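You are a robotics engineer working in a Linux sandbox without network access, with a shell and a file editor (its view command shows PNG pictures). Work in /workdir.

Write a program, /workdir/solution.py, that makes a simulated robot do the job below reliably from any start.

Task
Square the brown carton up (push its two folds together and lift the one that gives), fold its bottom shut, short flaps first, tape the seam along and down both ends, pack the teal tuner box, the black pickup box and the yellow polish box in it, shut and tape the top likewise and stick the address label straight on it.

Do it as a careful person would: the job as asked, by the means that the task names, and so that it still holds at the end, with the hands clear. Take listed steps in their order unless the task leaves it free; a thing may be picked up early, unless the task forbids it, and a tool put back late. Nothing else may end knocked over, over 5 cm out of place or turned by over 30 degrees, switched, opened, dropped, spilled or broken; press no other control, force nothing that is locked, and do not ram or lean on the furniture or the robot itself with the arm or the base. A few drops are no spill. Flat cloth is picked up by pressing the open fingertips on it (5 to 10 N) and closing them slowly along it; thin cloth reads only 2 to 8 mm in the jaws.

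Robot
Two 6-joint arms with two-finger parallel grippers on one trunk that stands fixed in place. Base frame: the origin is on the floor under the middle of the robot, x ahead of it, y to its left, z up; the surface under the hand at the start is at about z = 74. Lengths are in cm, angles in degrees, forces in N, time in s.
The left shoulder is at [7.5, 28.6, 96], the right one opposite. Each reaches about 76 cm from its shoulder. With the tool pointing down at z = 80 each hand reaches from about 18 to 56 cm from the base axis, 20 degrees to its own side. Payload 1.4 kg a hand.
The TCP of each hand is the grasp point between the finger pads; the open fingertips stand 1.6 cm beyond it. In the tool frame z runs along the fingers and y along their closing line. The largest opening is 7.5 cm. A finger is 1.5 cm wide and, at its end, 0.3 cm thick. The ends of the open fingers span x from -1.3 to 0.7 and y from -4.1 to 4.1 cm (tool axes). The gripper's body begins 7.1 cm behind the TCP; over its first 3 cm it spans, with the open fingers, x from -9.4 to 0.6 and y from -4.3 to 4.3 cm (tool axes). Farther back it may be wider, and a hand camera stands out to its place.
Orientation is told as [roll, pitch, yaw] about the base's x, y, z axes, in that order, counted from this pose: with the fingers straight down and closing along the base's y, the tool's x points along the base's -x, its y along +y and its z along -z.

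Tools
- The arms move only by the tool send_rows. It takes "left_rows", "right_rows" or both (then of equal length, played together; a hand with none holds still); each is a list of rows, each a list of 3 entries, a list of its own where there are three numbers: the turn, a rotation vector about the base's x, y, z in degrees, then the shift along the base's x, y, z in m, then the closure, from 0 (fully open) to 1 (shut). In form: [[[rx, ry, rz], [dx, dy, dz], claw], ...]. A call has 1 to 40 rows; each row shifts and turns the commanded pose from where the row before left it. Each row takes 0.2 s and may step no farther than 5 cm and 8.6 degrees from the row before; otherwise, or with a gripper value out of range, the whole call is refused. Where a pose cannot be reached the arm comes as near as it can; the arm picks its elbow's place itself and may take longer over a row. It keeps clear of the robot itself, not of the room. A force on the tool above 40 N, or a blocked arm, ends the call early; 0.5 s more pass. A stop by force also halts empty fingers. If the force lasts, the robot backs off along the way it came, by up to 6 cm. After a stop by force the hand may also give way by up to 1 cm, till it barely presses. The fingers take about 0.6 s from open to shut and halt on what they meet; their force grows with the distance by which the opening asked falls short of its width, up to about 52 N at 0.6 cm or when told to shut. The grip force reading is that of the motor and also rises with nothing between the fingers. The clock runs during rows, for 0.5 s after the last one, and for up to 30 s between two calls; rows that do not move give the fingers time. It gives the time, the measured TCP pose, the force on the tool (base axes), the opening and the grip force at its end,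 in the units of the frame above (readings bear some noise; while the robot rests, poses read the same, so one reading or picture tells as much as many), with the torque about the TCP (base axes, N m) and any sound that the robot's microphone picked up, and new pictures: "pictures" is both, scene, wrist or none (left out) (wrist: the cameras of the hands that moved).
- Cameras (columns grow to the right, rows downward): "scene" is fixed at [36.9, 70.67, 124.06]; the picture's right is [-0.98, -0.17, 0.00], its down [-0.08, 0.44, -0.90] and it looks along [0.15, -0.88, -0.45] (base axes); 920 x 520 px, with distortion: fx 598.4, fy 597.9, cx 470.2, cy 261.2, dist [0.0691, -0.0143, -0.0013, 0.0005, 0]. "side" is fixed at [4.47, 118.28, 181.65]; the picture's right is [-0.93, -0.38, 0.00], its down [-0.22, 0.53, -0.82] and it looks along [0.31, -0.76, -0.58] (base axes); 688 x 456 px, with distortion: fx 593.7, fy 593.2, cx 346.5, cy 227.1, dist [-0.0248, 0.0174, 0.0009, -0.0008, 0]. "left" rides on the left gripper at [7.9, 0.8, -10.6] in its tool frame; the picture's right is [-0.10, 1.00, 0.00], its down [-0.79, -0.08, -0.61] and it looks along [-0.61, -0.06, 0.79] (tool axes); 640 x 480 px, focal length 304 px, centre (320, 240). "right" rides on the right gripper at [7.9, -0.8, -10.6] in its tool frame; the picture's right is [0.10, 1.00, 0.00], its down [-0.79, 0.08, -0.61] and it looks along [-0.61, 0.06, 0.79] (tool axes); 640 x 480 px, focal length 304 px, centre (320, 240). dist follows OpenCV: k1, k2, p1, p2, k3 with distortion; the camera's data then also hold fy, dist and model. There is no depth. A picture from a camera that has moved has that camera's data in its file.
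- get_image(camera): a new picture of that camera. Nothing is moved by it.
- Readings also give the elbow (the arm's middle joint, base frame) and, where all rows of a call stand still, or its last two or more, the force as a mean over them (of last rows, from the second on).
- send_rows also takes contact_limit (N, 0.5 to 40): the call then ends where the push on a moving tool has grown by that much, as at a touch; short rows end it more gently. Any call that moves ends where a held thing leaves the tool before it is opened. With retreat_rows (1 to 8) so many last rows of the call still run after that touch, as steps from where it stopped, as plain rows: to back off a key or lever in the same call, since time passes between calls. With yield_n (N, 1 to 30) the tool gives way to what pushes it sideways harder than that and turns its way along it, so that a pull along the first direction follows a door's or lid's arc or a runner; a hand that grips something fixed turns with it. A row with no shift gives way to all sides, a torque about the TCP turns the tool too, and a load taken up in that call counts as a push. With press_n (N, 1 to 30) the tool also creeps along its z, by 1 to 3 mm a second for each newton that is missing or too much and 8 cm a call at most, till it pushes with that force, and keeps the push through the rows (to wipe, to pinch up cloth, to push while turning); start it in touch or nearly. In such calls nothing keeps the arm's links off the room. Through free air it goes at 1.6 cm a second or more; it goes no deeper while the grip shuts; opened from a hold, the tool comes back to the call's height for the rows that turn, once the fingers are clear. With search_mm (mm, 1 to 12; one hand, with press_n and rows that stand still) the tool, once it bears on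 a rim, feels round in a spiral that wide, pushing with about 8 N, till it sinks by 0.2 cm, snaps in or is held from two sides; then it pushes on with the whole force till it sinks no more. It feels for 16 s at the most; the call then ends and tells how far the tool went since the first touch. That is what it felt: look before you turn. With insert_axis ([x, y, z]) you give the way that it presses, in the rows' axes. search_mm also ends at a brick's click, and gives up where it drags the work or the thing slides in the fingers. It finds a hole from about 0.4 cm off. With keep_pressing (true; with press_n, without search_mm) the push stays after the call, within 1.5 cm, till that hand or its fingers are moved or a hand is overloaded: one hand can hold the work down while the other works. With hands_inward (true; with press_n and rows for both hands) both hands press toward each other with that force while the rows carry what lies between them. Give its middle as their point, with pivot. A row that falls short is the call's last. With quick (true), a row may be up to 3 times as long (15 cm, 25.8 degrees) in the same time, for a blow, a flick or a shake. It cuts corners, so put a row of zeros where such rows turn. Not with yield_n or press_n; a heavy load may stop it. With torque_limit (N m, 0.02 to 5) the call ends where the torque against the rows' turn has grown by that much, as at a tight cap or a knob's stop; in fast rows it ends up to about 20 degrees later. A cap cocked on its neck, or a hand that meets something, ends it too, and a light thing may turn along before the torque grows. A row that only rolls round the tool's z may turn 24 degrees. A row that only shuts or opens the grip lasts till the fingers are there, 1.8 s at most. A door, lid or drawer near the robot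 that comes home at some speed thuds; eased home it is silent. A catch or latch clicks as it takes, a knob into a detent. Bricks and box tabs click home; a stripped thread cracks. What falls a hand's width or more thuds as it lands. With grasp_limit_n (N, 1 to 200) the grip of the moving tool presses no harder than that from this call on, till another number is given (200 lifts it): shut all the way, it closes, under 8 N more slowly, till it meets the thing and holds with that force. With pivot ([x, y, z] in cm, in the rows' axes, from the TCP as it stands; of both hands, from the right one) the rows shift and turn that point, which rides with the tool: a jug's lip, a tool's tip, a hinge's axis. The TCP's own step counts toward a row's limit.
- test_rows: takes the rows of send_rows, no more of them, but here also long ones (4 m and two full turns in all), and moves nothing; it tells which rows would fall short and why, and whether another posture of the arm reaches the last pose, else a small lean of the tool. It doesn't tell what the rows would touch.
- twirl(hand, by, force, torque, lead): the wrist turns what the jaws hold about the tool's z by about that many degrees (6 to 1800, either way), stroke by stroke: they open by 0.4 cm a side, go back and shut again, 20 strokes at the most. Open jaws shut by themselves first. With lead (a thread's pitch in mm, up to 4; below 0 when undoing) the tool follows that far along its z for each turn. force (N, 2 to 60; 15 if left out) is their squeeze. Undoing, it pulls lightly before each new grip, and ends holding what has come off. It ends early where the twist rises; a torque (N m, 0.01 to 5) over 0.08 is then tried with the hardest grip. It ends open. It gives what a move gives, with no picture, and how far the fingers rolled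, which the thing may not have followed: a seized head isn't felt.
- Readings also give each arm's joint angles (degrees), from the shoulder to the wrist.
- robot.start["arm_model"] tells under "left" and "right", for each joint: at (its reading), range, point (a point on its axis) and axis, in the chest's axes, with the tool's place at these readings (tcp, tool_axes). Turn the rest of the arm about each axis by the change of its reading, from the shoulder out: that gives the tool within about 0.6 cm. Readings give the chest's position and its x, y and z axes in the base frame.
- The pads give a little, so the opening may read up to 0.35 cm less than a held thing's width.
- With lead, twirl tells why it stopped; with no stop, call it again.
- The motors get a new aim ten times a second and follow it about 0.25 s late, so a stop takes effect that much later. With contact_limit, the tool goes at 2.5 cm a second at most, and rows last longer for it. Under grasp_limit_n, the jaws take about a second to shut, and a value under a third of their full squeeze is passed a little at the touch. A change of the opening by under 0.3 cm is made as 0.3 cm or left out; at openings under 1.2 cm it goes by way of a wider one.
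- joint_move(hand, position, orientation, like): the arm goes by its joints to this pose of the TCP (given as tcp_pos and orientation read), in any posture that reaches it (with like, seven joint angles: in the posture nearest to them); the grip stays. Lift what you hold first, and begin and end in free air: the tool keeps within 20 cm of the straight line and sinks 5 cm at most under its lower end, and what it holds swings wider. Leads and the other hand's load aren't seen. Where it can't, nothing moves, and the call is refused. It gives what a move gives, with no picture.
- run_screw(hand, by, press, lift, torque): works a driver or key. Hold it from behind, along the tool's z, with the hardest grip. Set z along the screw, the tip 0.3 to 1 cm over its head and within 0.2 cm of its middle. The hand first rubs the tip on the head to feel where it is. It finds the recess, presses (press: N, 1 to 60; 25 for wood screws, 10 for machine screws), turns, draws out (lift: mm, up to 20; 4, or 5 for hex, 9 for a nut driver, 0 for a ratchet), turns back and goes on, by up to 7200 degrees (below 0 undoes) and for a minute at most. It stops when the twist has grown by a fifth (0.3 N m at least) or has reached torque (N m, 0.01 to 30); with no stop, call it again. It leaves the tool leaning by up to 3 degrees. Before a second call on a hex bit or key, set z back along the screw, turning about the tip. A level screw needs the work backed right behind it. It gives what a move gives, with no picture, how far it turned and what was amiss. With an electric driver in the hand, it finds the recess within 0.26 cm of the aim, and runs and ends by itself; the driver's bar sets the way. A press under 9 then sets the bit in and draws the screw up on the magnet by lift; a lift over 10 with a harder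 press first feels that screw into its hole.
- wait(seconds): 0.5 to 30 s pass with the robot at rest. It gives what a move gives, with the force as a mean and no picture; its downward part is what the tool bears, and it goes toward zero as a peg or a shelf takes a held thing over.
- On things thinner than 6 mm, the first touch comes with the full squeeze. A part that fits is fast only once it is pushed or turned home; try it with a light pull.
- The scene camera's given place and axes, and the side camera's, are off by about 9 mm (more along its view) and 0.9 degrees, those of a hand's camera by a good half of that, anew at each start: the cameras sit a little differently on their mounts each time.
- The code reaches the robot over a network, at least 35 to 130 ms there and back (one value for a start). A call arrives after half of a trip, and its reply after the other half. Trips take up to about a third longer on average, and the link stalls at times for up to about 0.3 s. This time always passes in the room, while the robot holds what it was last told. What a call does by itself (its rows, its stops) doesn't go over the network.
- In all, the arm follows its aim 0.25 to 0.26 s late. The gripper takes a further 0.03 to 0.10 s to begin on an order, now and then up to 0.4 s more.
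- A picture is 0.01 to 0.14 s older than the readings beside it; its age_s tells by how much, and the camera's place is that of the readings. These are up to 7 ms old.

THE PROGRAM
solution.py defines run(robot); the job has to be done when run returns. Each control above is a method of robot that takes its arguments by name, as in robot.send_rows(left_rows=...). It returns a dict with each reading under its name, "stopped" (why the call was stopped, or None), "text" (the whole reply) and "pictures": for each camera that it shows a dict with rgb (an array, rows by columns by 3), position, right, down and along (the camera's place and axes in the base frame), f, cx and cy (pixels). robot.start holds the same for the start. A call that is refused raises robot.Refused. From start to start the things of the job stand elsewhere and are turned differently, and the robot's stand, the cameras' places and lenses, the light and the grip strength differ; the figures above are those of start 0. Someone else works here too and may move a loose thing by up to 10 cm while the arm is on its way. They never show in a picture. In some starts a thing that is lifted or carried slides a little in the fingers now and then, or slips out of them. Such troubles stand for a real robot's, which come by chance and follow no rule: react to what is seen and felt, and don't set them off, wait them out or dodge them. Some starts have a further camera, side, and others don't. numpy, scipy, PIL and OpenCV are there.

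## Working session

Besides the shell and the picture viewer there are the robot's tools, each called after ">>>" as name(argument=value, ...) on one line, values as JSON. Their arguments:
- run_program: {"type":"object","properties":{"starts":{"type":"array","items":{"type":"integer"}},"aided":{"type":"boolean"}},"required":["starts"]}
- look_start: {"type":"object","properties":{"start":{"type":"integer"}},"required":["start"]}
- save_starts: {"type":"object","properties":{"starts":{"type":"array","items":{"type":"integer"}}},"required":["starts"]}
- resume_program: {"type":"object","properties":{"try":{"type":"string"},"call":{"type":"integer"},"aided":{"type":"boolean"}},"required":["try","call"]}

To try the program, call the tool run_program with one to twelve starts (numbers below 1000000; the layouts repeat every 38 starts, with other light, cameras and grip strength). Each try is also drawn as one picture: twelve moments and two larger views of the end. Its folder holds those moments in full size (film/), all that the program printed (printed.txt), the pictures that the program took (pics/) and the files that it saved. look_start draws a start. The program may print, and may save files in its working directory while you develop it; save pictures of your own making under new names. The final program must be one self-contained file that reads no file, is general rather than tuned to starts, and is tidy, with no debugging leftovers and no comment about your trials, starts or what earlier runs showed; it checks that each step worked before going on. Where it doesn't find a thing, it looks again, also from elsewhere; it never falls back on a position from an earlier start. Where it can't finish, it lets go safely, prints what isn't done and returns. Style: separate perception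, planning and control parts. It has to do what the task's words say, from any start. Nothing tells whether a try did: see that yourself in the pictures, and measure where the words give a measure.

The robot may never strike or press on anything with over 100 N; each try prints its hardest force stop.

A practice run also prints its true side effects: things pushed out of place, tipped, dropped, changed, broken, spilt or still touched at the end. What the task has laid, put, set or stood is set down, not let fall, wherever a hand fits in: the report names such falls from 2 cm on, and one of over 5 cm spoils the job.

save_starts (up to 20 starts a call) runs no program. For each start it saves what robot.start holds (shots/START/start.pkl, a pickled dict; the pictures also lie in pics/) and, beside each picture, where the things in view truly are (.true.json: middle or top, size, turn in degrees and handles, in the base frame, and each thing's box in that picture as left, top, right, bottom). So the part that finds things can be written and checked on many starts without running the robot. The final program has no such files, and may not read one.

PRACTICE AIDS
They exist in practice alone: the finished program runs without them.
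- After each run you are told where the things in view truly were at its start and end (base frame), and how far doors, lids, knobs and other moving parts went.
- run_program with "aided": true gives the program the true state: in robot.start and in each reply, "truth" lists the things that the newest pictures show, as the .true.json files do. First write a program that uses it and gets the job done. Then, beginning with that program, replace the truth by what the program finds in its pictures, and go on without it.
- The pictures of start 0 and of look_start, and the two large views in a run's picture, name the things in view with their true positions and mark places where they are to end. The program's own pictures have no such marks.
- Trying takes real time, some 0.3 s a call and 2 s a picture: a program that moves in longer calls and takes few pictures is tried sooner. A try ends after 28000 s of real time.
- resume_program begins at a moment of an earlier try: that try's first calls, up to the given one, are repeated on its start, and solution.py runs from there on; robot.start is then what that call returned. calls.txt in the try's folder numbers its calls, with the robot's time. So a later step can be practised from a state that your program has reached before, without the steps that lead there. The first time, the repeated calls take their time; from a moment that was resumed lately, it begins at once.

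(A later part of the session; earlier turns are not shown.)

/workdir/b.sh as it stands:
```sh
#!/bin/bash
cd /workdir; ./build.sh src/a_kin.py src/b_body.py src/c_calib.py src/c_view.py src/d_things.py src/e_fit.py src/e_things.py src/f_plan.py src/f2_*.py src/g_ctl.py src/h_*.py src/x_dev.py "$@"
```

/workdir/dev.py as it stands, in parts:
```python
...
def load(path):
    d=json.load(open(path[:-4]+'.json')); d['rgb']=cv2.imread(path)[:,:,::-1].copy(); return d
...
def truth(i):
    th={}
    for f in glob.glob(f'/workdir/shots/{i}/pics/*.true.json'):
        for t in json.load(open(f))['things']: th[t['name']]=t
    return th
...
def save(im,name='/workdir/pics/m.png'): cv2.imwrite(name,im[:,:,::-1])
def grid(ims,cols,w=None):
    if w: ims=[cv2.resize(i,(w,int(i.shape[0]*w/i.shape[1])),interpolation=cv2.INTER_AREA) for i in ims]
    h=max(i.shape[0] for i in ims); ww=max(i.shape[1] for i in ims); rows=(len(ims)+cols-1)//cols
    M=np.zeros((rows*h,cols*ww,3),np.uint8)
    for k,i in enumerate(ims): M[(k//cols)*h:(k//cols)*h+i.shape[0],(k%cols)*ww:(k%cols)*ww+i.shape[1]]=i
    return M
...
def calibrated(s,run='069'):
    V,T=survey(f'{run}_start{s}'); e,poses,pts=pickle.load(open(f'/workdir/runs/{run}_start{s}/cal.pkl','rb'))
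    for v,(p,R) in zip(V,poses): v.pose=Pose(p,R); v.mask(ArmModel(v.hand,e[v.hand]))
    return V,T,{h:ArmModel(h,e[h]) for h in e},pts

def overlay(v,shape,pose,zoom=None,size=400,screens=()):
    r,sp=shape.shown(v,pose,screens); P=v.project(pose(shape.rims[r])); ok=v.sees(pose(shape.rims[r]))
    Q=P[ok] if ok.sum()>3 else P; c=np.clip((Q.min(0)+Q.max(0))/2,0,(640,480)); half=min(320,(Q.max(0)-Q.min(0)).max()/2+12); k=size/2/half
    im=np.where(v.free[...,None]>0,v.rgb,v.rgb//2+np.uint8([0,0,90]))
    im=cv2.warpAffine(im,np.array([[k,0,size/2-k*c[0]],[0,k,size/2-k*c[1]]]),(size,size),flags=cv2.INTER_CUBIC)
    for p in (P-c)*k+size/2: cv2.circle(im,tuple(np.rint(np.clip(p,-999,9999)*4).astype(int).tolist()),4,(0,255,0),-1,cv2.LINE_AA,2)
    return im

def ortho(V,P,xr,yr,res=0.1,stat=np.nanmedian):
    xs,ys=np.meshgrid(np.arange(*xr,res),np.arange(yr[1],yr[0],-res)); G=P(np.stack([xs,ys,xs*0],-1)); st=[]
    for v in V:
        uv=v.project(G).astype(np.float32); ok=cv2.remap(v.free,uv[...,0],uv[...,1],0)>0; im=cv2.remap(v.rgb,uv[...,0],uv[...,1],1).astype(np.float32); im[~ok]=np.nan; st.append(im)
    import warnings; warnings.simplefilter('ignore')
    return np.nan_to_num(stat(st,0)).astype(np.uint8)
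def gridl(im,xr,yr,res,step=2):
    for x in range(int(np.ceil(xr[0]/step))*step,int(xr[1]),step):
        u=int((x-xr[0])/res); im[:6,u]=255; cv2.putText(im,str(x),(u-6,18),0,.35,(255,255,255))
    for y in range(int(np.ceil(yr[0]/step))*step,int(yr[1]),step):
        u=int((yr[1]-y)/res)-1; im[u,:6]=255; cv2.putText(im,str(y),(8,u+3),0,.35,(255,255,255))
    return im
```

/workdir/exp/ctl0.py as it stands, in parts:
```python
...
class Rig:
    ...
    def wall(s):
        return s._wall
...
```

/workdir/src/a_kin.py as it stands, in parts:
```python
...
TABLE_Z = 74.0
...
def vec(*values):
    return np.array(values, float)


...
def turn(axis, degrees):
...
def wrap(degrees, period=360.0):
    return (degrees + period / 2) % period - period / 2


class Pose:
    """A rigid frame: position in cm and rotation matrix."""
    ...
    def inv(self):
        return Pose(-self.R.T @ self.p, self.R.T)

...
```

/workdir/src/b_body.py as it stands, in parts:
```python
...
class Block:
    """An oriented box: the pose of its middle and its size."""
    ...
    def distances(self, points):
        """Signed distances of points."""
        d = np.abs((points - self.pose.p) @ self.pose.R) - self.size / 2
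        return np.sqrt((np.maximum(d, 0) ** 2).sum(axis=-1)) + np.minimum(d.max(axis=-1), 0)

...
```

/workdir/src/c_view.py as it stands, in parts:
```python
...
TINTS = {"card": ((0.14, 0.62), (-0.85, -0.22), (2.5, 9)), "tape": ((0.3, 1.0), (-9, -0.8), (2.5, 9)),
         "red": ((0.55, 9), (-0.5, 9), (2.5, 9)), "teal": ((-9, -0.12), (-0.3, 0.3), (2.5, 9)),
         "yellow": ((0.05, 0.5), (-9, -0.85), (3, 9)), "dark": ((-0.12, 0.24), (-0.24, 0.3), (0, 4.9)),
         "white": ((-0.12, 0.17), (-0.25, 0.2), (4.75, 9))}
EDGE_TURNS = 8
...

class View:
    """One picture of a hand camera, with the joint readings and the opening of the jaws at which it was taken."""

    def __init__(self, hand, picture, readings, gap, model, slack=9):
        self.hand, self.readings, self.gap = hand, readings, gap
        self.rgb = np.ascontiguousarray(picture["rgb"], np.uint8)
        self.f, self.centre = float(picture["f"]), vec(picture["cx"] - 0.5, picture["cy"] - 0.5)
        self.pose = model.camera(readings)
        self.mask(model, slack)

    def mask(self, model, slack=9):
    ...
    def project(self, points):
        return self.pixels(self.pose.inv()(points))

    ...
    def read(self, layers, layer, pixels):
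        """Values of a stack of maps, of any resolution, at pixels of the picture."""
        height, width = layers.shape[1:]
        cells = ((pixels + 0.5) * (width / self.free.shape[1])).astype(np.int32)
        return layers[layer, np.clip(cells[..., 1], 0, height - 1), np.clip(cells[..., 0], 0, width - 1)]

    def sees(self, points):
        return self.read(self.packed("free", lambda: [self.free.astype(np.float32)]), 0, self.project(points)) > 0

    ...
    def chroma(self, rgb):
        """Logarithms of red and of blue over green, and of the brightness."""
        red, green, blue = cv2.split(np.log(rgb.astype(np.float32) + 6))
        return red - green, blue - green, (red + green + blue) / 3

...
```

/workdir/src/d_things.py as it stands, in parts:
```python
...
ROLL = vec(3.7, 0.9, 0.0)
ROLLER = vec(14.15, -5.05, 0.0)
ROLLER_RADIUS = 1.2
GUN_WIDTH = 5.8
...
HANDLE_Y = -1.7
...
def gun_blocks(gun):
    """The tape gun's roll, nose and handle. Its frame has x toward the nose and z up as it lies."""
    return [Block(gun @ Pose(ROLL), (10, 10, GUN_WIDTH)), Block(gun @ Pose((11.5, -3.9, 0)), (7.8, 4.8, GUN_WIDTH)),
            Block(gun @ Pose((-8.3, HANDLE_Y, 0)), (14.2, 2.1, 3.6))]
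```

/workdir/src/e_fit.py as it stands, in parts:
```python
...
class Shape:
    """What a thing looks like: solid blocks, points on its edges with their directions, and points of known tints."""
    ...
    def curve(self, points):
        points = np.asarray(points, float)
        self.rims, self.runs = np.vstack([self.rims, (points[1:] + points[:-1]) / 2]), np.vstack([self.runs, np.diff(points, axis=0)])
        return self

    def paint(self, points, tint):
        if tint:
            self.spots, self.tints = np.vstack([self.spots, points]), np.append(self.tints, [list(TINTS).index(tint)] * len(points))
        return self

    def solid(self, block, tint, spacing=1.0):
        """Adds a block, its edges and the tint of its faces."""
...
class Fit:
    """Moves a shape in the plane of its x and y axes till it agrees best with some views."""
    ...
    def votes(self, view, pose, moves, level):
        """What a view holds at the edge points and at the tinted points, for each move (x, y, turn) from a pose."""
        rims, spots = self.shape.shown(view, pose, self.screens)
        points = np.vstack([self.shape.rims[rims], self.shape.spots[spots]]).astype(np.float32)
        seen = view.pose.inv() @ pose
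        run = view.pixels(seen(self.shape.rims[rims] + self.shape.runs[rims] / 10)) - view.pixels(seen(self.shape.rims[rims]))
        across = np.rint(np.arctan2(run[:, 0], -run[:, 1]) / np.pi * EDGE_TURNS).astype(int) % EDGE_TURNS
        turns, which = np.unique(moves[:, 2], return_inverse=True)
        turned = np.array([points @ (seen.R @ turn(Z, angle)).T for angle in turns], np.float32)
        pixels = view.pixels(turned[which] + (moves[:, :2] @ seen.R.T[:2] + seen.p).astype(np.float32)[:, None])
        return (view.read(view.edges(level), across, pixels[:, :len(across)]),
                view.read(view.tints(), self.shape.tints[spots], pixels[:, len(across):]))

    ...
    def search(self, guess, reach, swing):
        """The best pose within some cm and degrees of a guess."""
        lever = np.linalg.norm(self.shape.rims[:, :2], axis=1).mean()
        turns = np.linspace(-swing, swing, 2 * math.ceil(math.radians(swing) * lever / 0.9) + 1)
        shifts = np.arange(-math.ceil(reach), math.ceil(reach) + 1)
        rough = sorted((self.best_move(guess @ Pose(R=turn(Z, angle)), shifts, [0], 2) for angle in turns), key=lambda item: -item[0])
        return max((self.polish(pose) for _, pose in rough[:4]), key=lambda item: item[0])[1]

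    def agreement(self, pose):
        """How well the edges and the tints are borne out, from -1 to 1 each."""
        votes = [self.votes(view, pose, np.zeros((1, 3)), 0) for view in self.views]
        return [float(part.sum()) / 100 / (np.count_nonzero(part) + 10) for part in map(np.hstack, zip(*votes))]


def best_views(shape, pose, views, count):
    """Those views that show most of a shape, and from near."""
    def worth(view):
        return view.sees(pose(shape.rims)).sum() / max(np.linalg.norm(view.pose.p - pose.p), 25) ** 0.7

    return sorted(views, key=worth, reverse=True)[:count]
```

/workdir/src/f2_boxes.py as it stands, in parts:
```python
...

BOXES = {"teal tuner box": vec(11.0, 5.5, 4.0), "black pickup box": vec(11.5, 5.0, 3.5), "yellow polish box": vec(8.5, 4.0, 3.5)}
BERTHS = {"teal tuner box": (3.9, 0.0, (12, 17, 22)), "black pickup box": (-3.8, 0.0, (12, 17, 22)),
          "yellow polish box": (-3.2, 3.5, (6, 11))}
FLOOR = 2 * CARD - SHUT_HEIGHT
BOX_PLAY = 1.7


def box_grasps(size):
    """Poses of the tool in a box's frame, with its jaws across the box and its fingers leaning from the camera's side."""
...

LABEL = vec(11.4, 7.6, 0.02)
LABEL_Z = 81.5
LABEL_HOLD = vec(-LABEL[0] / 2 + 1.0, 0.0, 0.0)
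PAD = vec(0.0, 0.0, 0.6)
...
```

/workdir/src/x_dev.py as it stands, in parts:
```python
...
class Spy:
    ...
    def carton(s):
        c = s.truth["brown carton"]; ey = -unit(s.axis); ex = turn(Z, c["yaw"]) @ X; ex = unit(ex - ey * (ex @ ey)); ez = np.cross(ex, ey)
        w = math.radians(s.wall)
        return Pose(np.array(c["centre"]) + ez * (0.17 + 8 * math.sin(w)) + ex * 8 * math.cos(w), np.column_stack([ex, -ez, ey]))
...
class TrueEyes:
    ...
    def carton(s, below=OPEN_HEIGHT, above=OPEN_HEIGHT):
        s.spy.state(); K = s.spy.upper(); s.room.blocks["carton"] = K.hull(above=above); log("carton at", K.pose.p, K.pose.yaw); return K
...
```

View /workdir/pics/m.png

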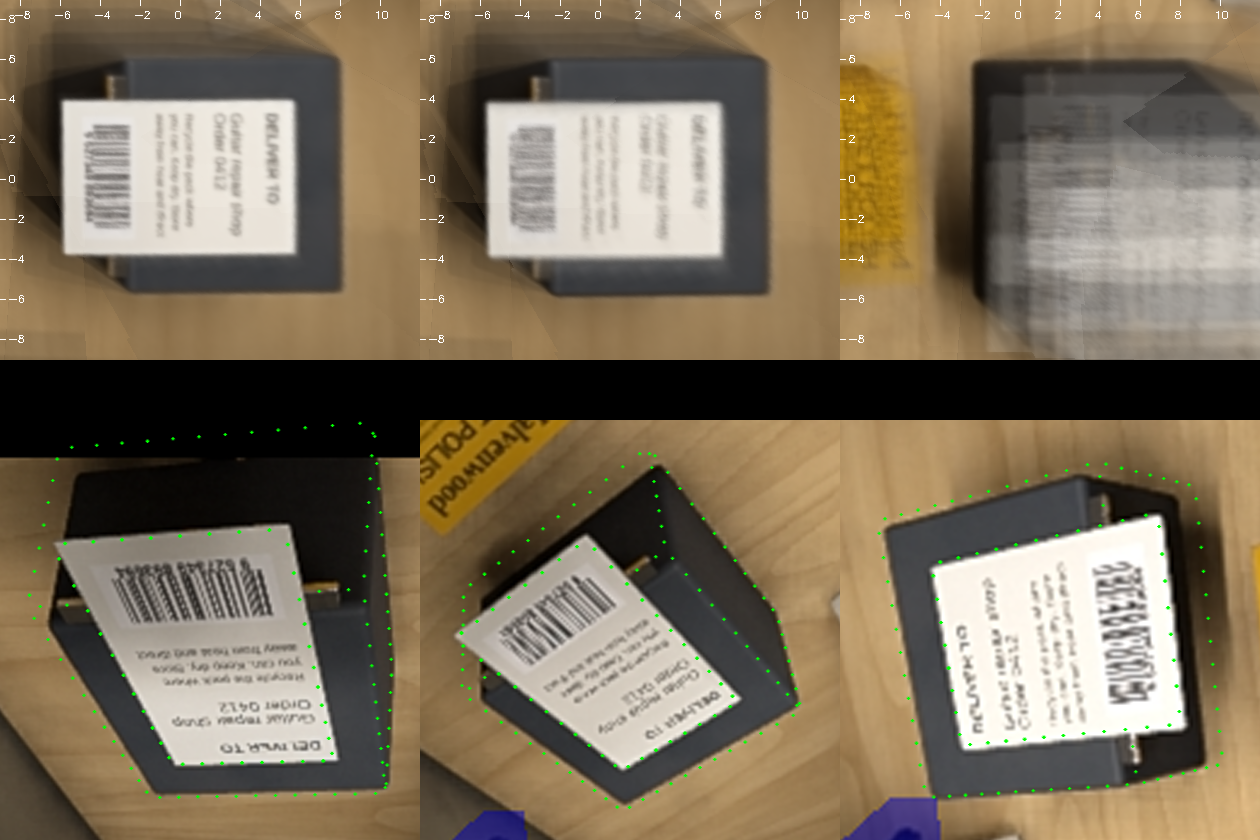

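```bash
cd /workdir && python3 - <<'E'
s=open('src/f2_boxes.py').read()
s=s.replace('''BOXES = {"teal tuner box": vec(11.0, 5.5, 4.0), "black pickup box": vec(11.5, 5.0, 3.5), "yellow polish box": vec(8.5, 4.0, 3.5)}\n''','')
s=s.replace('''LABEL = vec(11.4, 7.6, 0.02)
LABEL_Z = 81.5
''','')
open('src/f2_boxes.py','w').write(s)
s=open('src/d_things.py').read()
s+='''

BOXES = {"teal tuner box": vec(11.0, 5.5, 4.0), "black pickup box": vec(11.5, 5.0, 3.5), "yellow polish box": vec(8.5, 4.0, 3.5)}
LABEL = vec(11.4, 7.6, 0.02)
LABEL_HEIGHT = 7.5
FEEDER = Block(Pose((2.8, 0, -3.8)), (10.8, 11.6, 7.4))
LEAFLET = Block(Pose(R=turn(Y, 25)) @ Pose((0.2, 0, 14.2)), (0.4, 42, 26.5))
'''
open('src/d_things.py','w').write(s)
E
cat > src/e_things.py <<'E'


# ---------------------------------------------------------------- perception: how the things look, and where they lie

def ring(middle, radius, spacing=1.0):
    count = max(6, int(2 * math.pi * radius / spacing))
    return np.array([middle + turn(Z, 360 * k / count) @ X * radius for k in range(count + 1)])


def line(*corners, spacing=1.0):
    corners = np.array(corners, float)
    legs = [np.linspace(a, b, max(1, round(np.linalg.norm(b - a) / spacing)), endpoint=False) for a, b in zip(corners, corners[1:])]
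    return np.vstack(legs + [corners[-1:]])


def flat_carton_shape():
    """The flat carton's upper layer; the frame lies on the table under the middle of the front wall."""
    shape = Shape()
    shape.curve(line((-11, -4.7, 0.6), (-11, 4.7, 0.6))).curve(line((27, -5.1, 1.2), (27, 5.1, 1.2)))
    for s in (1, -1):
        shape.curve(line((-10.7, s * 4.7, 0.6), (-10.7, s * 12.8, 0.6), (4.7, s * 12.8, 1.2), (4.7, s * 5.1, 1.2), spacing=1.2))
        shape.curve(line((5.3, s * 5.1, 1.2), (5.3, s * 13.2, 1.2), (26.7, s * 13.2, 1.2), (26.7, s * 5.1, 1.2), spacing=1.2))
    return shape.paint([(x, y, 1.0) for x in np.linspace(-9, 25, 8) for y in (-11, -4, 4, 11)], "card")


def gun_shape():
    top, shape = Z * 2.5, Shape()
    shape.blocks = [Block(Pose(ROLL), (7.6, 7.6, 4.8)), Block(Pose(ROLL, turn(Z, 45)), (7.6, 7.6, 4.8))]
    for middle, radius in ((ROLL, 5.4), (ROLL, 3.7), (ROLLER, ROLLER_RADIUS)):
        shape.curve(ring(middle + top, radius))
    for middle, radius, tint in ((ROLL, 4.6, "tape"), (ROLL, 2.4, "red"), (ROLLER, 0.5, "dark")):
        shape.paint(ring(middle + top, radius, 1.5)[1:], tint)
    return shape.solid(Block(Pose((-8.7, HANDLE_Y, 0)), (12.7, 2.0, 2.7)), "red")


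def label_shape():
    return Shape().solid(Block(Pose(), LABEL), "white", 0.8).solid(FEEDER, "dark", 1.3)


class Thing:
    """Something that lies level: its shape, the height of its frame, and the headings that it may have."""

    def __init__(self, shape, height, headings):
        self.shape, self.height, self.headings = shape, TABLE_Z + height, headings


THINGS = {"flat carton": Thing(flat_carton_shape(), 0, range(-150, -29, 3)),
          "tape gun": Thing(gun_shape(), GUN_WIDTH / 2, range(0, 360, 8)),
          "label": Thing(label_shape(), LABEL_HEIGHT, range(0, 360, 12)),
          **{name: Thing(Shape().solid(Block(Pose(), size), tint, 0.8), size[2] / 2, range(0, 180, 12))
             for (name, size), tint in zip(BOXES.items(), ("teal", "dark", "yellow"))}}
MAP_STEP = 0.6
MAP_PLACES = np.stack(np.meshgrid(np.arange(8, 85, MAP_STEP), np.arange(-62, 58, MAP_STEP), [0], indexing="ij"), axis=-1)[:, :, 0]


def level_maps(views, height):
    """Seen from above at a height: how well the views agree on each tint, and on an edge in each direction."""
    tints, edges, seen = 0, 0, 2.0
    for view in views:
        pixels = view.project(MAP_PLACES + Z * height)
        tint = view.read(view.tints(), slice(None), pixels).astype(np.float32)
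        tints, seen = tints + tint, seen + tint.any(axis=0)
        layers = []
        for k in range(EDGE_TURNS):
            run = view.project(MAP_PLACES + Z * height + turn(Z, 180 * k / EDGE_TURNS) @ X / 10) - pixels
            layers.append(view.read(view.edges(1), edge_turn(run), pixels))
        edges = edges + np.array(layers, np.float32)
    return tints / seen, edges / seen


def sightings(thing, views, count):
    """The likeliest poses of a thing anywhere on the table, from how its top matches the views."""
    shape = thing.shape
    top = shape.rims[:, 2].max()
    tints, edges = level_maps(views, thing.height + top - 0.2)
    rims, spots = shape.rims[:, 2] > top - 1.3, shape.spots[:, 2] > top - 1.3
    reach = int(np.linalg.norm(shape.rims[:, :2], axis=1).max() / MAP_STEP) + 2
    layers = np.pad(np.concatenate([edges, tints / 2]), ((0, 0), (reach, reach), (reach, reach)))
    rows, columns = MAP_PLACES.shape[:2]
    scores = np.zeros((len(thing.headings), rows, columns), np.float32)
    for score, heading in zip(scores, thing.headings):
        runs = shape.runs[rims] @ turn(Z, heading).T
        kinds = np.r_[np.rint(np.arctan2(runs[:, 1], runs[:, 0]) / np.pi * EDGE_TURNS) % EDGE_TURNS, EDGE_TURNS + shape.tints[spots]]
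        cells = np.rint(np.vstack([shape.rims[rims], shape.spots[spots]]) @ turn(Z, heading).T / MAP_STEP) + reach
        for kind, (i, j, _) in zip(kinds.astype(int), cells.astype(int)):
            score += layers[kind, i:i + rows, j:j + columns]
    for _ in range(count):
        k, i, j = np.unravel_index(scores.argmax(), scores.shape)
        yield Pose(MAP_PLACES[i, j] + Z * thing.height, turn(Z, thing.headings[k]))
        scores[:, max(0, i - 5):i + 6, max(0, j - 5):j + 6] = -np.inf


def find(thing, views, screens=()):
    """The pose of a thing that the views bear out best, and how well they do."""
    found = []
    for guess in sightings(thing, views, 3):
        fit = Fit(thing.shape, best_views(thing.shape, guess, views, 6), screens)
        pose = fit.search(guess, 1, 8)
        found.append((fit.agreement(pose), pose))
    return max(found, key=lambda item: 2 * item[0][0] + item[0][1])[::-1]
E
python3 - <<'E'
s=open('/workdir/src/e_fit.py').read()
s=s.replace('''        across = np.rint(np.arctan2(run[:, 0], -run[:, 1]) / np.pi * EDGE_TURNS).astype(int) % EDGE_TURNS
''','''        across = edge_turn(run)
''')
open('/workdir/src/e_fit.py','w').write(s)
s=open('/workdir/src/c_view.py').read()
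s=s.replace('''

class View:''','''

def edge_turn(run):
    """Which of a view's edge maps holds the edges that run along the given directions in the picture."""
    return np.rint(np.arctan2(run[..., 0], -run[..., 1]) / np.pi * EDGE_TURNS).astype(int) % EDGE_TURNS


class View:''')
open('/workdir/src/c_view.py','w').write(s)
E
cat > /tmp/f1.py <<'E'
exec(open('/workdir/dev.py').read()); import time, resource
NAMES={'flat carton':('brown carton',0,360),'tape gun':('red tape gun',0,360),'label':('address label',90,360),**{n:(n,0,180) for n in BOXES}}
for s in map(int,sys.argv[1:]):
    V,T,mo,pts=calibrated(s); T={**truth(s),**T}; out=[]; t=time.time(); F={}
    for n,(tn,dy,per) in NAMES.items():
        P,ag=find(THINGS[n],V); k=T[tn]; F[n]=(P.p,P.R)
        out.append(f"{n[:5]} {P.p[0]-k['centre'][0]:.1f},{P.p[1]-k['centre'][1]:.1f},{wrap(P.yaw-k['yaw']-dy,per):.1f} ({ag[0]:.2f} {ag[1]:.2f})")
    print(s,' | '.join(out),round(time.time()-t),resource.getrusage(0).ru_maxrss//1000)
    pickle.dump(F,open(f'/workdir/runs/069_start{s}/found.pkl','wb'))
E
export OMP_NUM_THREADS=1; python3 /tmp/f1.py 1 3 8 12 14 21 > /tmp/o1 2>&1 & python3 /tmp/f1.py 23 28 29 33 34 37 >/tmp/o2 2>&1; wait; cat /tmp/o1 /tmp/o2
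```

```text
1 flat  -0.1,0.0,0.1 (0.32 0.94) | tape  -0.2,0.1,0.7 (0.42 0.66) | label 0.0,0.1,-0.1 (0.44 0.81) | teal  0.0,-0.0,0.3 (0.44 0.17) | black -10.5,59.5,1.3 (0.13 0.54) | yello -0.0,-0.1,-1.1 (0.38 0.72) 9 249
3 flat  0.1,0.2,-0.5 (0.40 0.84) | tape  0.1,0.1,0.6 (0.44 0.83) | label 0.2,0.2,0.1 (0.42 0.73) | teal  -0.0,0.2,-0.1 (0.48 0.04) | black -16.3,47.9,-27.8 (-0.03 0.95) | yello 0.1,0.2,0.1 (0.43 0.67) 9 257
8 flat  0.1,-0.6,-0.4 (0.33 0.95) | tape  0.0,-0.5,-0.5 (0.49 0.80) | label -0.2,-0.6,-0.5 (0.44 0.73) | teal  -0.2,-0.5,0.3 (0.45 0.12) | black -7.0,69.5,-13.7 (0.12 0.55) | yello -0.3,-0.6,0.2 (0.39 0.40) 8 258
12 flat  -0.1,0.0,-0.3 (0.40 0.81) | tape  -0.2,0.0,0.4 (0.49 0.56) | label 0.1,0.2,0.0 (0.48 0.80) | teal  0.1,0.1,-0.4 (0.43 0.46) | black -0.0,0.1,0.1 (0.47 0.37) | yello -0.0,0.0,-0.1 (0.42 0.83) 9 258
14 flat  0.0,-0.0,-0.1 (0.36 0.89) | tape  -0.2,-0.0,-0.3 (0.43 0.66) | label -0.1,0.2,0.1 (0.48 0.74) | teal  -0.0,0.0,0.7 (0.48 -0.04) | black -13.1,56.6,-2.7 (-0.04 0.88) | yello -0.1,0.2,0.0 (0.43 0.78) 8 258
21 flat  0.0,0.1,0.5 (0.35 0.93) | tape  -0.2,0.0,0.6 (0.45 0.57) | label 0.1,0.3,-0.2 (0.52 0.80) | teal  0.1,0.1,0.9 (0.45 0.26) | black 0.2,0.0,0.3 (0.40 0.23) | yello 0.0,0.2,0.1 (0.46 0.55) 8 258
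23 flat  0.1,-0.0,0.5 (0.42 0.50) | tape  -0.1,-0.1,0.9 (0.51 0.93) | label 0.4,0.2,0.4 (0.46 0.81) | teal  0.3,0.0,0.7 (0.49 0.08) | black -14.8,75.4,79.0 (0.09 0.81) | yello 0.2,0.1,-0.0 (0.43 0.82) 9 247
28 flat  0.1,-0.6,-0.3 (0.36 0.94) | tape  -0.1,-0.6,-0.1 (0.45 0.53) | label -0.1,-0.5,0.3 (0.44 0.86) | teal  -0.1,-0.6,0.3 (0.36 0.30) | black -16.7,77.8,1.4 (0.12 0.64) | yello -0.1,-0.6,0.9 (0.51 0.59) 9 258
29 flat  0.0,0.7,-0.9 (0.38 0.95) | tape  0.1,0.5,-0.3 (0.50 0.84) | label -0.4,0.5,-0.4 (0.43 0.78) | teal  -0.3,0.6,-0.7 (0.39 0.30) | black -0.3,0.7,-0.3 (0.33 0.26) | yello -0.3,0.6,-0.0 (0.41 0.53) 8 258
33 flat  -0.1,-0.2,0.1 (0.36 0.94) | tape  -0.3,-0.3,0.7 (0.49 0.69) | label 0.1,-0.1,1.0 (0.48 0.72) | teal  0.0,-0.2,0.6 (0.49 0.06) | black -9.8,53.4,-26.6 (0.12 0.65) | yello 0.0,-0.3,0.9 (0.41 0.40) 9 258
34 flat  0.2,0.0,-0.5 (0.26 0.67) | tape  0.1,-0.0,-0.6 (0.44 0.48) | label -0.0,-0.0,0.2 (0.46 0.84) | teal  0.1,-0.0,0.5 (0.47 0.11) | black 0.0,-0.0,-0.4 (0.39 0.12) | yello 0.1,-0.1,-0.1 (0.37 0.81) 8 258
37 flat  0.0,-0.0,-0.2 (0.41 0.94) | tape  0.2,-0.0,-1.1 (0.49 0.86) | label -0.4,-0.2,0.1 (0.46 0.84) | teal  -0.5,-0.0,-0.3 (0.43 0.16) | black -18.2,47.7,-84.2 (0.02 0.95) | yello -0.6,0.1,-1.3 (0.45 0.76) 8 258
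```

```bash
cd /workdir && python3 - <<'E'
s=open('/workdir/src/e_things.py').read()
s=s.replace('''    layers = np.pad(np.concatenate([edges, tints / 2]),''','''    tints = np.array([tint - cv2.blur(tint, (2 * reach, 2 * reach)) for tint in tints])
    layers = np.pad(np.concatenate([edges, tints / 2]),''')
s+='''

def find_table(views):
    """Where the table's near edge and its right end lie: the lines at which wood begins."""
    wood = level_maps(views, TABLE_Z)[0][list(TINTS).index("card")]
    xs, ys = MAP_PLACES[:, 0, 0], MAP_PLACES[0, :, 1]

    def rise(places, profile, low, high):
        steps = np.convolve(profile, [1] * 4 + [0] + [-1] * 4, "same")
        return float(places[np.where((places > low) & (places < high), steps, -np.inf).argmax()])

    edge = rise(xs, wood[:, np.abs(ys) < 35].mean(axis=1), 12, 42)
    return edge, rise(ys, wood[(xs > edge) & (xs < edge + 40)].mean(axis=0), -59, -35)


def find_leaflet(views, edge):
    """The pose of the foot of the instruction board that leans behind the carton."""
    shape, guess = Shape().solid(LEAFLET, "white", 1.5), Pose((edge + 38, 0, TABLE_Z))
    fit = Fit(shape, best_views(shape, guess, views, 8))
    pose = fit.search(guess, 14, 26)
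    return pose, fit.agreement(pose)
'''
open('/workdir/src/e_things.py','w').write(s)
s=open('/workdir/src/c_view.py').read()
s=s.replace('"dark": ((-0.12, 0.24), (-0.24, 0.3), (0, 4.9))','"dark": ((-0.2, 0.24), (-0.24, 0.45), (0, 4.9))')
open('/workdir/src/c_view.py','w').write(s)
E
cat > /tmp/f2.py <<'E'
exec(open('/workdir/dev.py').read()); import time, resource
ims=[]
for s in map(int,sys.argv[2:]):
    V,T,mo,pts=calibrated(s); T={**truth(s),**T}; t=time.time()
    n='black pickup box'; P,ag=find(THINGS[n],V); k=T[n]; e=find_table(V); t1=time.time(); L,al=find_leaflet(V,e[0])
    print(s,f"{P.p[0]-k['centre'][0]:.1f},{P.p[1]-k['centre'][1]:.1f},{wrap(P.yaw-k['yaw'],180):.1f} ({ag[0]:.2f} {ag[1]:.2f})",np.round(e,1),L.p,round(L.yaw),np.round(al,2),round(time.time()-t1,1))
    S=Shape().solid(LEAFLET,'white',1.5); ims.append(overlay(best_views(S,L,V,1)[0],S,L,size=420))
    F=pickle.load(open(f'/workdir/runs/069_start{s}/found.pkl','rb')); F[n]=(P.p,P.R); F['leaflet']=(L.p,L.R); F['table']=e; pickle.dump(F,open(f'/workdir/runs/069_start{s}/found.pkl','wb'))
save(grid(ims,3),sys.argv[1])
E
export OMP_NUM_THREADS=1; python3 /tmp/f2.py pics/m.png 1 3 8 12 14 21 > /tmp/o1 2>&1 & python3 /tmp/f2.py pics/m2.png 23 28 29 33 34 37 >/tmp/o2 2>&1; wait; cat /tmp/o1 /tmp/o2
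```

```text
1 -0.0,0.0,0.9 (0.38 0.12) [ 22.4 -54.8] [65.93 -8.18 74.  ] 7 [0.26 0.55] 2.9
3 0.1,0.2,-0.4 (0.40 0.02) [ 31.4 -44.6] [75.89  3.97 74.  ] -18 [0.36 0.57] 2.1
8 -0.2,-0.7,0.0 (0.31 0.22) [ 21.8 -41.6] [63.69 -4.16 74.  ] -9 [0.21 0.49] 2.1
12 -0.0,0.1,0.1 (0.47 0.37) [ 31.4 -54.8] [73.05 -7.3  74.  ] 5 [0.29 0.59] 2.1
14 -0.0,0.0,0.1 (0.36 -0.20) [ 26.6 -44.6] [66.26  0.24 74.  ] 7 [0.23 0.48] 1.8
21 0.2,0.0,0.3 (0.40 0.23) [ 17.  -54.8] [53.88  5.48 74.  ] -4 [0.2  0.52] 1.8
23 0.3,-0.0,-0.3 (0.43 0.34) [ 27.2 -44.6] [69.39  9.61 74.  ] 1 [0.17 0.75] 1.8
28 0.0,-0.6,0.1 (0.34 0.12) [ 17.6 -50.6] [59.15 -3.83 74.  ] 15 [0.14 0.66] 1.7
29 -0.3,0.7,-0.3 (0.33 0.26) [ 31.4 -39.8] [72.99  0.19 74.  ] -8 [0.28 0.11] 1.4
33 -9.8,53.4,-26.6 (0.12 0.65) [ 22.4 -45.8] [59.21  5.29 74.  ] 0 [0.26 0.51] 2.0
34 0.0,-0.0,-0.4 (0.39 0.12) [ 12.2 -44.6] [56.47  4.66 74.  ] 9 [0.11 0.68] 1.9
37 32.6,-2.1,-74.7 (0.16 0.64) [ 31.4 -44.6] [72.87  8.8  74.  ] 1 [0.3  0.62] 1.8
```

View /workdir/pics/m.png

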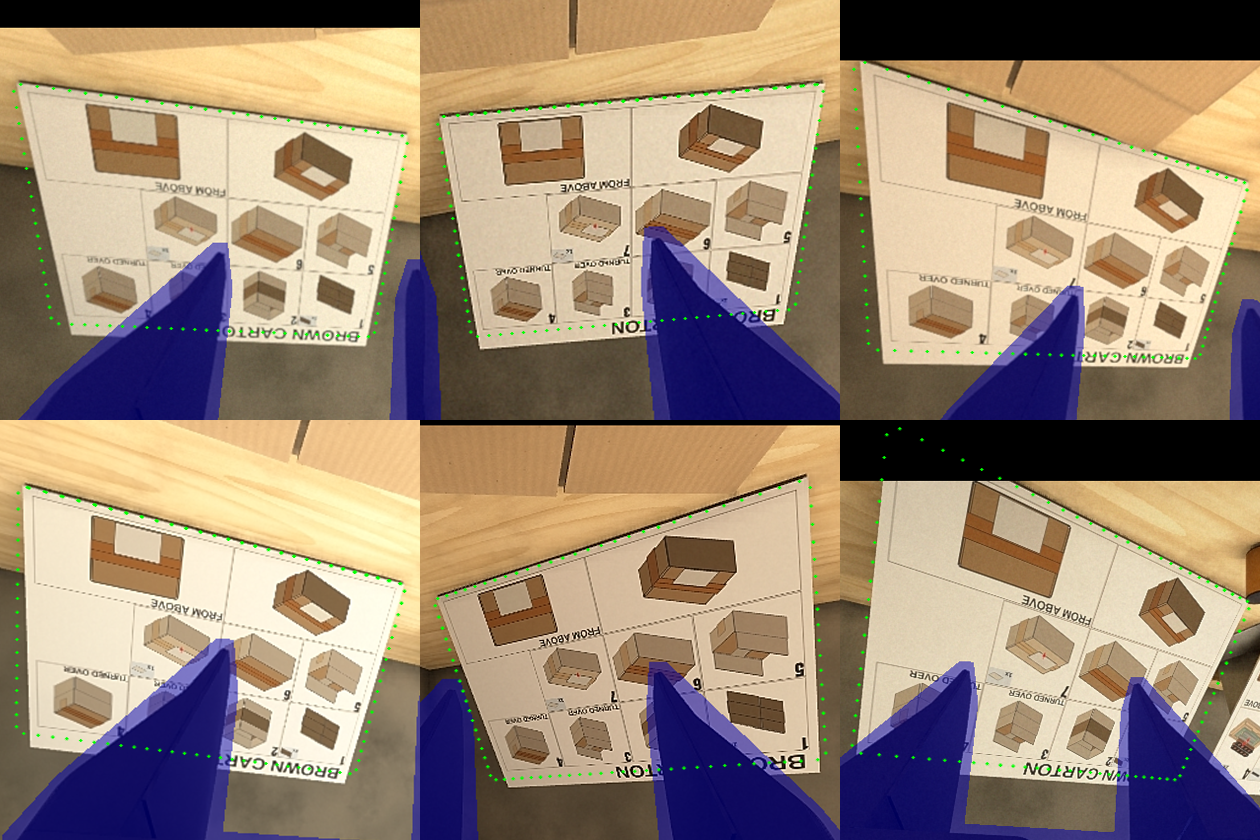

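```bash
cd /workdir && cat > /tmp/f3.py <<'E'
exec(open('/workdir/dev.py').read())
for s in (3,21,28):
    V,T,mo,pts=calibrated(s); F=pickle.load(open(f'/workdir/runs/069_start{s}/found.pkl','rb')); L=Pose(*F['leaflet'])
    q=L.inv()(pts); q=q[(np.abs(q[:,1])<21)&(q[:,2]>3)&(q[:,0]>-2)]
    A=np.c_[np.ones(len(q)),q[:,1:]]; w=np.ones(len(q))
    for _ in range(20): c=np.linalg.lstsq(A*w[:,None],q[:,0]*w,rcond=None)[0]; w=1/(1+((A@c-q[:,0])/.3)**2)
    print(s,len(q),c,np.degrees(np.arctan(c[2])),np.percentile(q[w>.5,2],99))
    if s==21:
        a=np.degrees(np.arctan(c[2])); P=L@Pose((c[0],0,0),turn(Y,a))@Pose(R=np.column_stack([-Y,Z,-X]))
        vs=sorted(V,key=lambda v:np.linalg.norm(v.pose.p-P(10,6,0))-20*v.sees(P(10,6,0)))[:3]
        im=gridl(ortho(vs,P,(-23,23),(-2,33),0.04,np.nanmean),(-23,23),(-2,33),0.04)
save(im)
E
python3 /tmp/f3.py
```

```text
3 2845 [ 0.27 -0.01  0.57] 29.678921909018115 26.44806536058176
21 2409 [0.29 0.   0.58] 29.974381776185453 25.734244830317696
28 3141 [-0.77  0.01  0.58] 30.083501124010386 25.980057538856343
```

View /workdir/pics/m.png

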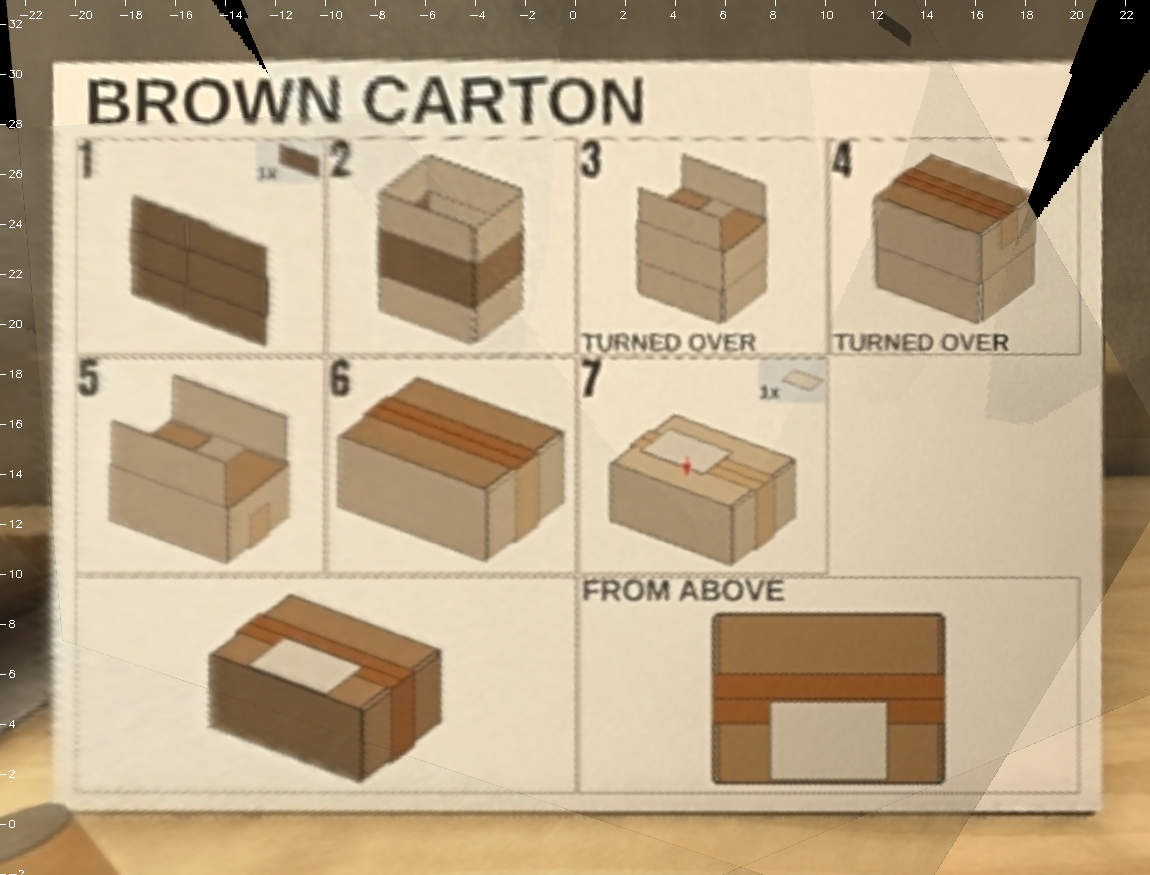

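```bash
cd /workdir && sed -i 's/^LEAFLET = .*/LEAFLET = Block(Pose(R=turn(Y, 30)) @ Pose((0.2, 0, 15.4)), (0.4, 42, 30))/' src/d_things.py && cat > /tmp/f4.py <<'E'
exec(open('/workdir/dev.py').read()); ims=[]
for s in (8,29,33,37):
    V,T,mo,pts=calibrated(s); xr,yr=(10,85),(-62,-15)
    ims.append(gridl(ortho(V,Pose((0,0,74)),xr,yr,0.12),xr,yr,0.12,5))
    k=T['black pickup box']; P=Pose(k['centre'],turn(Z,k['yaw'])); g=P(np.array([(x,y,1.75) for x in np.linspace(-5,5,11) for y in np.linspace(-1.8,1.8,5)]))
    vals=np.vstack([v.read(np.array(v.chroma(cv2.pyrDown(v.rgb))),slice(None),v.project(g)).T[v.sees(g)] for v in V]); print(np.percentile(vals,[10,50,90],axis=0).T.ravel())
save(grid(ims,2))
E
python3 /tmp/f4.py
```

```text
[ 0.1   0.13  0.17 -0.22 -0.17 -0.14  3.86  4.29  4.95]
[ 0.06  0.12  0.21 -0.26 -0.14 -0.07  3.75  4.47  5.07]
[ 0.04  0.09  0.15 -0.16 -0.11 -0.05  3.76  4.7   5.4 ]
[ 0.05  0.08  0.16 -0.16 -0.07 -0.03  3.91  4.55  5.19]
```

View /workdir/pics/m.png

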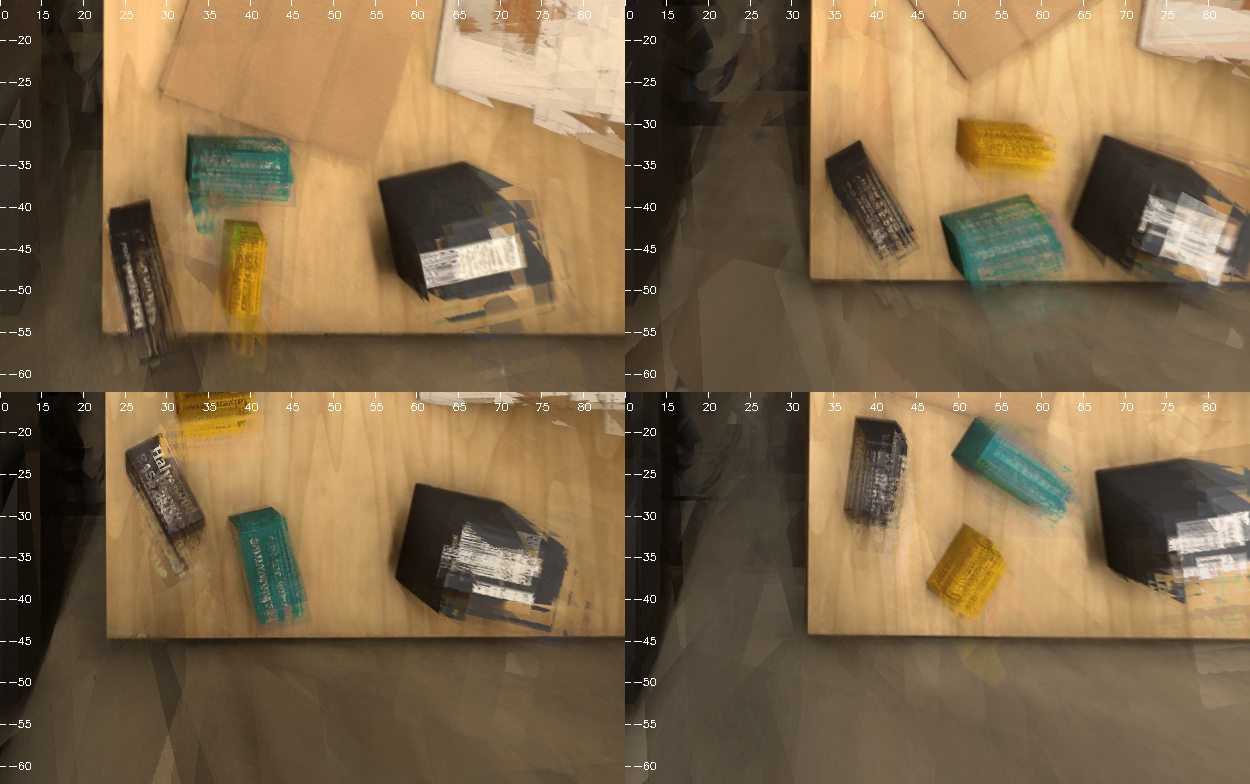

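```bash
cd /workdir && python3 - <<'E'
s=open('/workdir/src/e_things.py').read()
a=s.index('def find(thing, views'); b=s.index('def find_leaflet')
s=s[:a]+'''def find(thing, views, table, screens=()):
    """The pose of a thing that the views bear out best, or None."""
    best, found = SOUND_FIT, None
    for guess in sightings(thing, views, table, 6):
        fit = Fit(thing.shape, best_views(thing.shape, guess, views, 6), screens)
        pose = fit.search(guess, 1, 8)
        edges, tints = fit.agreement(pose)
        if edges > best and tints > -0.2:
            best, found = edges, pose
        if best > 1.5 * SOUND_FIT:
            break
    return found


def find_table(views):
    """The table's top, from its near edge and its right end."""
    edges, xs, ys = level_maps(views, TABLE_Z)[1], MAP_PLACES[:, 0, 0], MAP_PLACES[0, :, 1]
    near = xs[np.argmax(edges[EDGE_TURNS // 2][:, np.abs(ys) < 40].mean(axis=1) - 100 * ((xs < 12) | (xs > 42)))]
    right = ys[np.argmax(edges[0][(xs > near) & (xs < near + 45)].mean(axis=0) - 100 * (ys > -35))]
    return Block(Pose((near + 50, right + 100, TABLE_Z - 20)), (100, 200, 40))


'''+s[b:]
s=s.replace("def sightings(thing, views, count):","def sightings(thing, views, table, count):")
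s=s.replace('''    for _ in range(count):
        k, i, j''','''    scores[:, table.distances(MAP_PLACES + Z * (TABLE_Z - 5)) > -1] = -np.inf
    for _ in range(count):
        k, i, j''')
s=s.replace("MAP_STEP = 0.6\n","SOUND_FIT = 0.2\nMAP_STEP = 0.6\n")
s=s.replace('''def find_leaflet(views, edge):''','''def find_leaflet(views, table):''').replace("Pose((edge + 38, 0, TABLE_Z))","Pose((table.corners()[0, 0] + 38, 0, TABLE_Z))")
s=s.replace('''    fit = Fit(shape, best_views(shape, guess, views, 8))
    pose = fit.search(guess, 14, 26)
    return pose, fit.agreement(pose)''','''    return Fit(shape, best_views(shape, guess, views, 8)).search(guess, 14, 26)''')
open('/workdir/src/e_things.py','w').write(s)
s=open('/workdir/src/c_view.py').read()
s=s.replace('"dark": ((-0.2, 0.24), (-0.24, 0.45), (0, 4.9))','"dark": ((-0.15, 0.24), (-0.26, 0.3), (0, 5.15))')
open('/workdir/src/c_view.py','w').write(s)
E
cat > /tmp/f1.py <<'E'
exec(open('/workdir/dev.py').read()); import time, resource
NAMES={'flat carton':('brown carton',0,360),'tape gun':('red tape gun',0,360),'label':('address label',90,360),**{n:(n,0,180) for n in BOXES}}
for s in map(int,sys.argv[1:]):
    V,T,mo,pts=calibrated(s); T={**truth(s),**T}; out=[]; t=time.time(); F={}; tb=find_table(V); L=find_leaflet(V,tb); F['leaflet']=(L.p,L.R); F['table']=tb.corners()[0,:2]
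    for n,(tn,dy,per) in NAMES.items():
        P=find(THINGS[n],V,tb); k=T[tn]
        if P is None: out.append(n+' NONE'); continue
        F[n]=(P.p,P.R); ag=Fit(THINGS[n].shape,best_views(THINGS[n].shape,P,V,6)).agreement(P)
        out.append(f"{n[:2]} {P.p[0]-k['centre'][0]:.1f},{P.p[1]-k['centre'][1]:.1f},{wrap(P.yaw-k['yaw']-dy,per):.0f} ({ag[0]*100:.0f} {ag[1]*100:.0f})")
    S=Shape().solid(LEAFLET,'white',1.5)
    print(s,F['table'].round(1),L.p[:2].round(),round(L.yaw),np.round(Fit(S,best_views(S,L,V,8)).agreement(L)[0],2),' | '.join(out),round(time.time()-t),resource.getrusage(0).ru_maxrss//1000)
    pickle.dump(F,open(f'/workdir/runs/069_start{s}/found.pkl','wb'))
E
export OMP_NUM_THREADS=1; python3 /tmp/f1.py 1 3 8 12 14 21 > /tmp/o1 2>&1 & python3 /tmp/f1.py 23 28 29 33 34 37 >/tmp/o2 2>&1; wait; cat /tmp/o1 /tmp/o2
```

```text
1 [ 22.4 -54.2] [67. -8.] 8 0.56 fl -0.1,0.0,0 (32 94) | ta -0.2,0.1,1 (42 67) | la 0.1,0.2,0 (44 84) | te 0.0,-0.0,0 (44 17) | bl -0.1,-0.1,0 (39 31) | ye -0.0,-0.1,-1 (38 72) 11 249
3 [ 32.6 -44. ] [77.  4.] -18 0.36 fl 0.1,0.2,-0 (40 84) | ta 0.1,0.1,1 (44 83) | la 0.2,0.2,0 (42 76) | te -0.0,0.2,-0 (48 4) | bl 0.1,0.1,-0 (40 18) | ye 0.1,0.2,0 (43 67) 9 258
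8 [ 22.4 -54.8] [64. -4.] -8 0.49 fl 0.1,-0.6,-0 (33 95) | ta 0.0,-0.5,-0 (49 80) | la -0.2,-0.6,-1 (44 77) | te -0.2,-0.5,0 (45 12) | bl -0.2,-0.7,0 (31 29) | ye -0.3,-0.6,0 (39 40) 8 258
12 [ 32.6 -54.2] [74. -7.] 4 0.54 fl -0.1,0.0,-0 (40 81) | ta -0.2,0.0,0 (48 57) | la 0.1,0.2,0 (48 86) | te 0.1,0.1,-0 (43 46) | bl 0.0,0.1,1 (48 39) | ye -0.0,0.0,-0 (42 83) 8 258
14 [ 27.2 -44. ] [67.  0.] 7 0.61 fl 0.0,-0.0,-0 (36 89) | ta -0.2,-0.0,-0 (43 80) | la -0.1,0.2,0 (48 76) | te -0.0,0.0,1 (48 -4) | bl 0.0,0.1,-0 (36 0) | ye -0.1,0.2,0 (43 78) 9 258
21 [ 17.6 -54.2] [54.  5.] -4 0.52 fl 0.0,0.1,0 (35 93) | ta -0.2,0.0,1 (45 57) | la 0.1,0.3,-0 (52 81) | te 0.1,0.1,1 (45 26) | bl 0.2,0.0,-0 (39 25) | ye 0.0,0.2,0 (46 55) 10 258
23 [ 27.8 -44.6] [69. 10.] 2 0.49 fl 0.1,-0.0,1 (42 50) | ta -0.1,-0.1,1 (51 93) | la 0.4,0.2,0 (46 87) | te 0.3,0.0,1 (49 8) | bl 0.3,-0.0,-0 (42 40) | ye 0.2,0.1,-0 (43 82) 10 250
28 [ 17.6 -50. ] [59. -4.] 15 0.46 fl 0.1,-0.6,-0 (36 94) | ta -0.1,-0.6,-0 (45 53) | la -0.1,-0.5,0 (44 89) | te -0.1,-0.6,0 (36 30) | bl 0.0,-0.7,-0 (33 38) | ye -0.1,-0.6,1 (51 59) 9 258
29 [ 32.6 -48.8] [74.  0.] -8 0.48 fl 0.0,0.7,-1 (39 95) | ta 0.1,0.5,-0 (50 84) | la -0.4,0.5,-0 (43 84) | te -0.3,0.6,-1 (39 30) | bl -0.3,0.8,-0 (32 33) | ye -0.3,0.6,-0 (41 53) 10 258
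33 [ 22.4 -44.6] [60.  5.] 0 0.46 fl -0.1,-0.2,0 (36 94) | ta -0.3,-0.3,1 (49 69) | la 0.1,-0.1,1 (48 76) | te 0.0,-0.2,1 (49 6) | bl 0.1,-0.2,0 (35 12) | ye 0.0,-0.3,1 (41 40) 8 258
34 [ 14.6 -44.6] [56.  5.] 6 0.5 fl 0.2,0.0,-1 (26 67) | ta 0.1,-0.0,-1 (44 48) | la -0.0,-0.0,0 (47 90) | te 0.1,-0.0,1 (47 11) | bl 0.1,-0.0,0 (37 35) | ye 0.1,-0.1,-0 (37 81) 10 258
37 [ 32.  -44.6] [74.  9.] 1 0.51 fl 0.0,-0.0,-0 (41 94) | ta 0.2,-0.0,-1 (49 86) | la -0.4,-0.2,0 (46 88) | te -0.5,-0.0,-0 (43 16) | bl -0.4,0.2,-0 (41 25) | ye -0.6,0.1,-1 (45 76) 10 259
```

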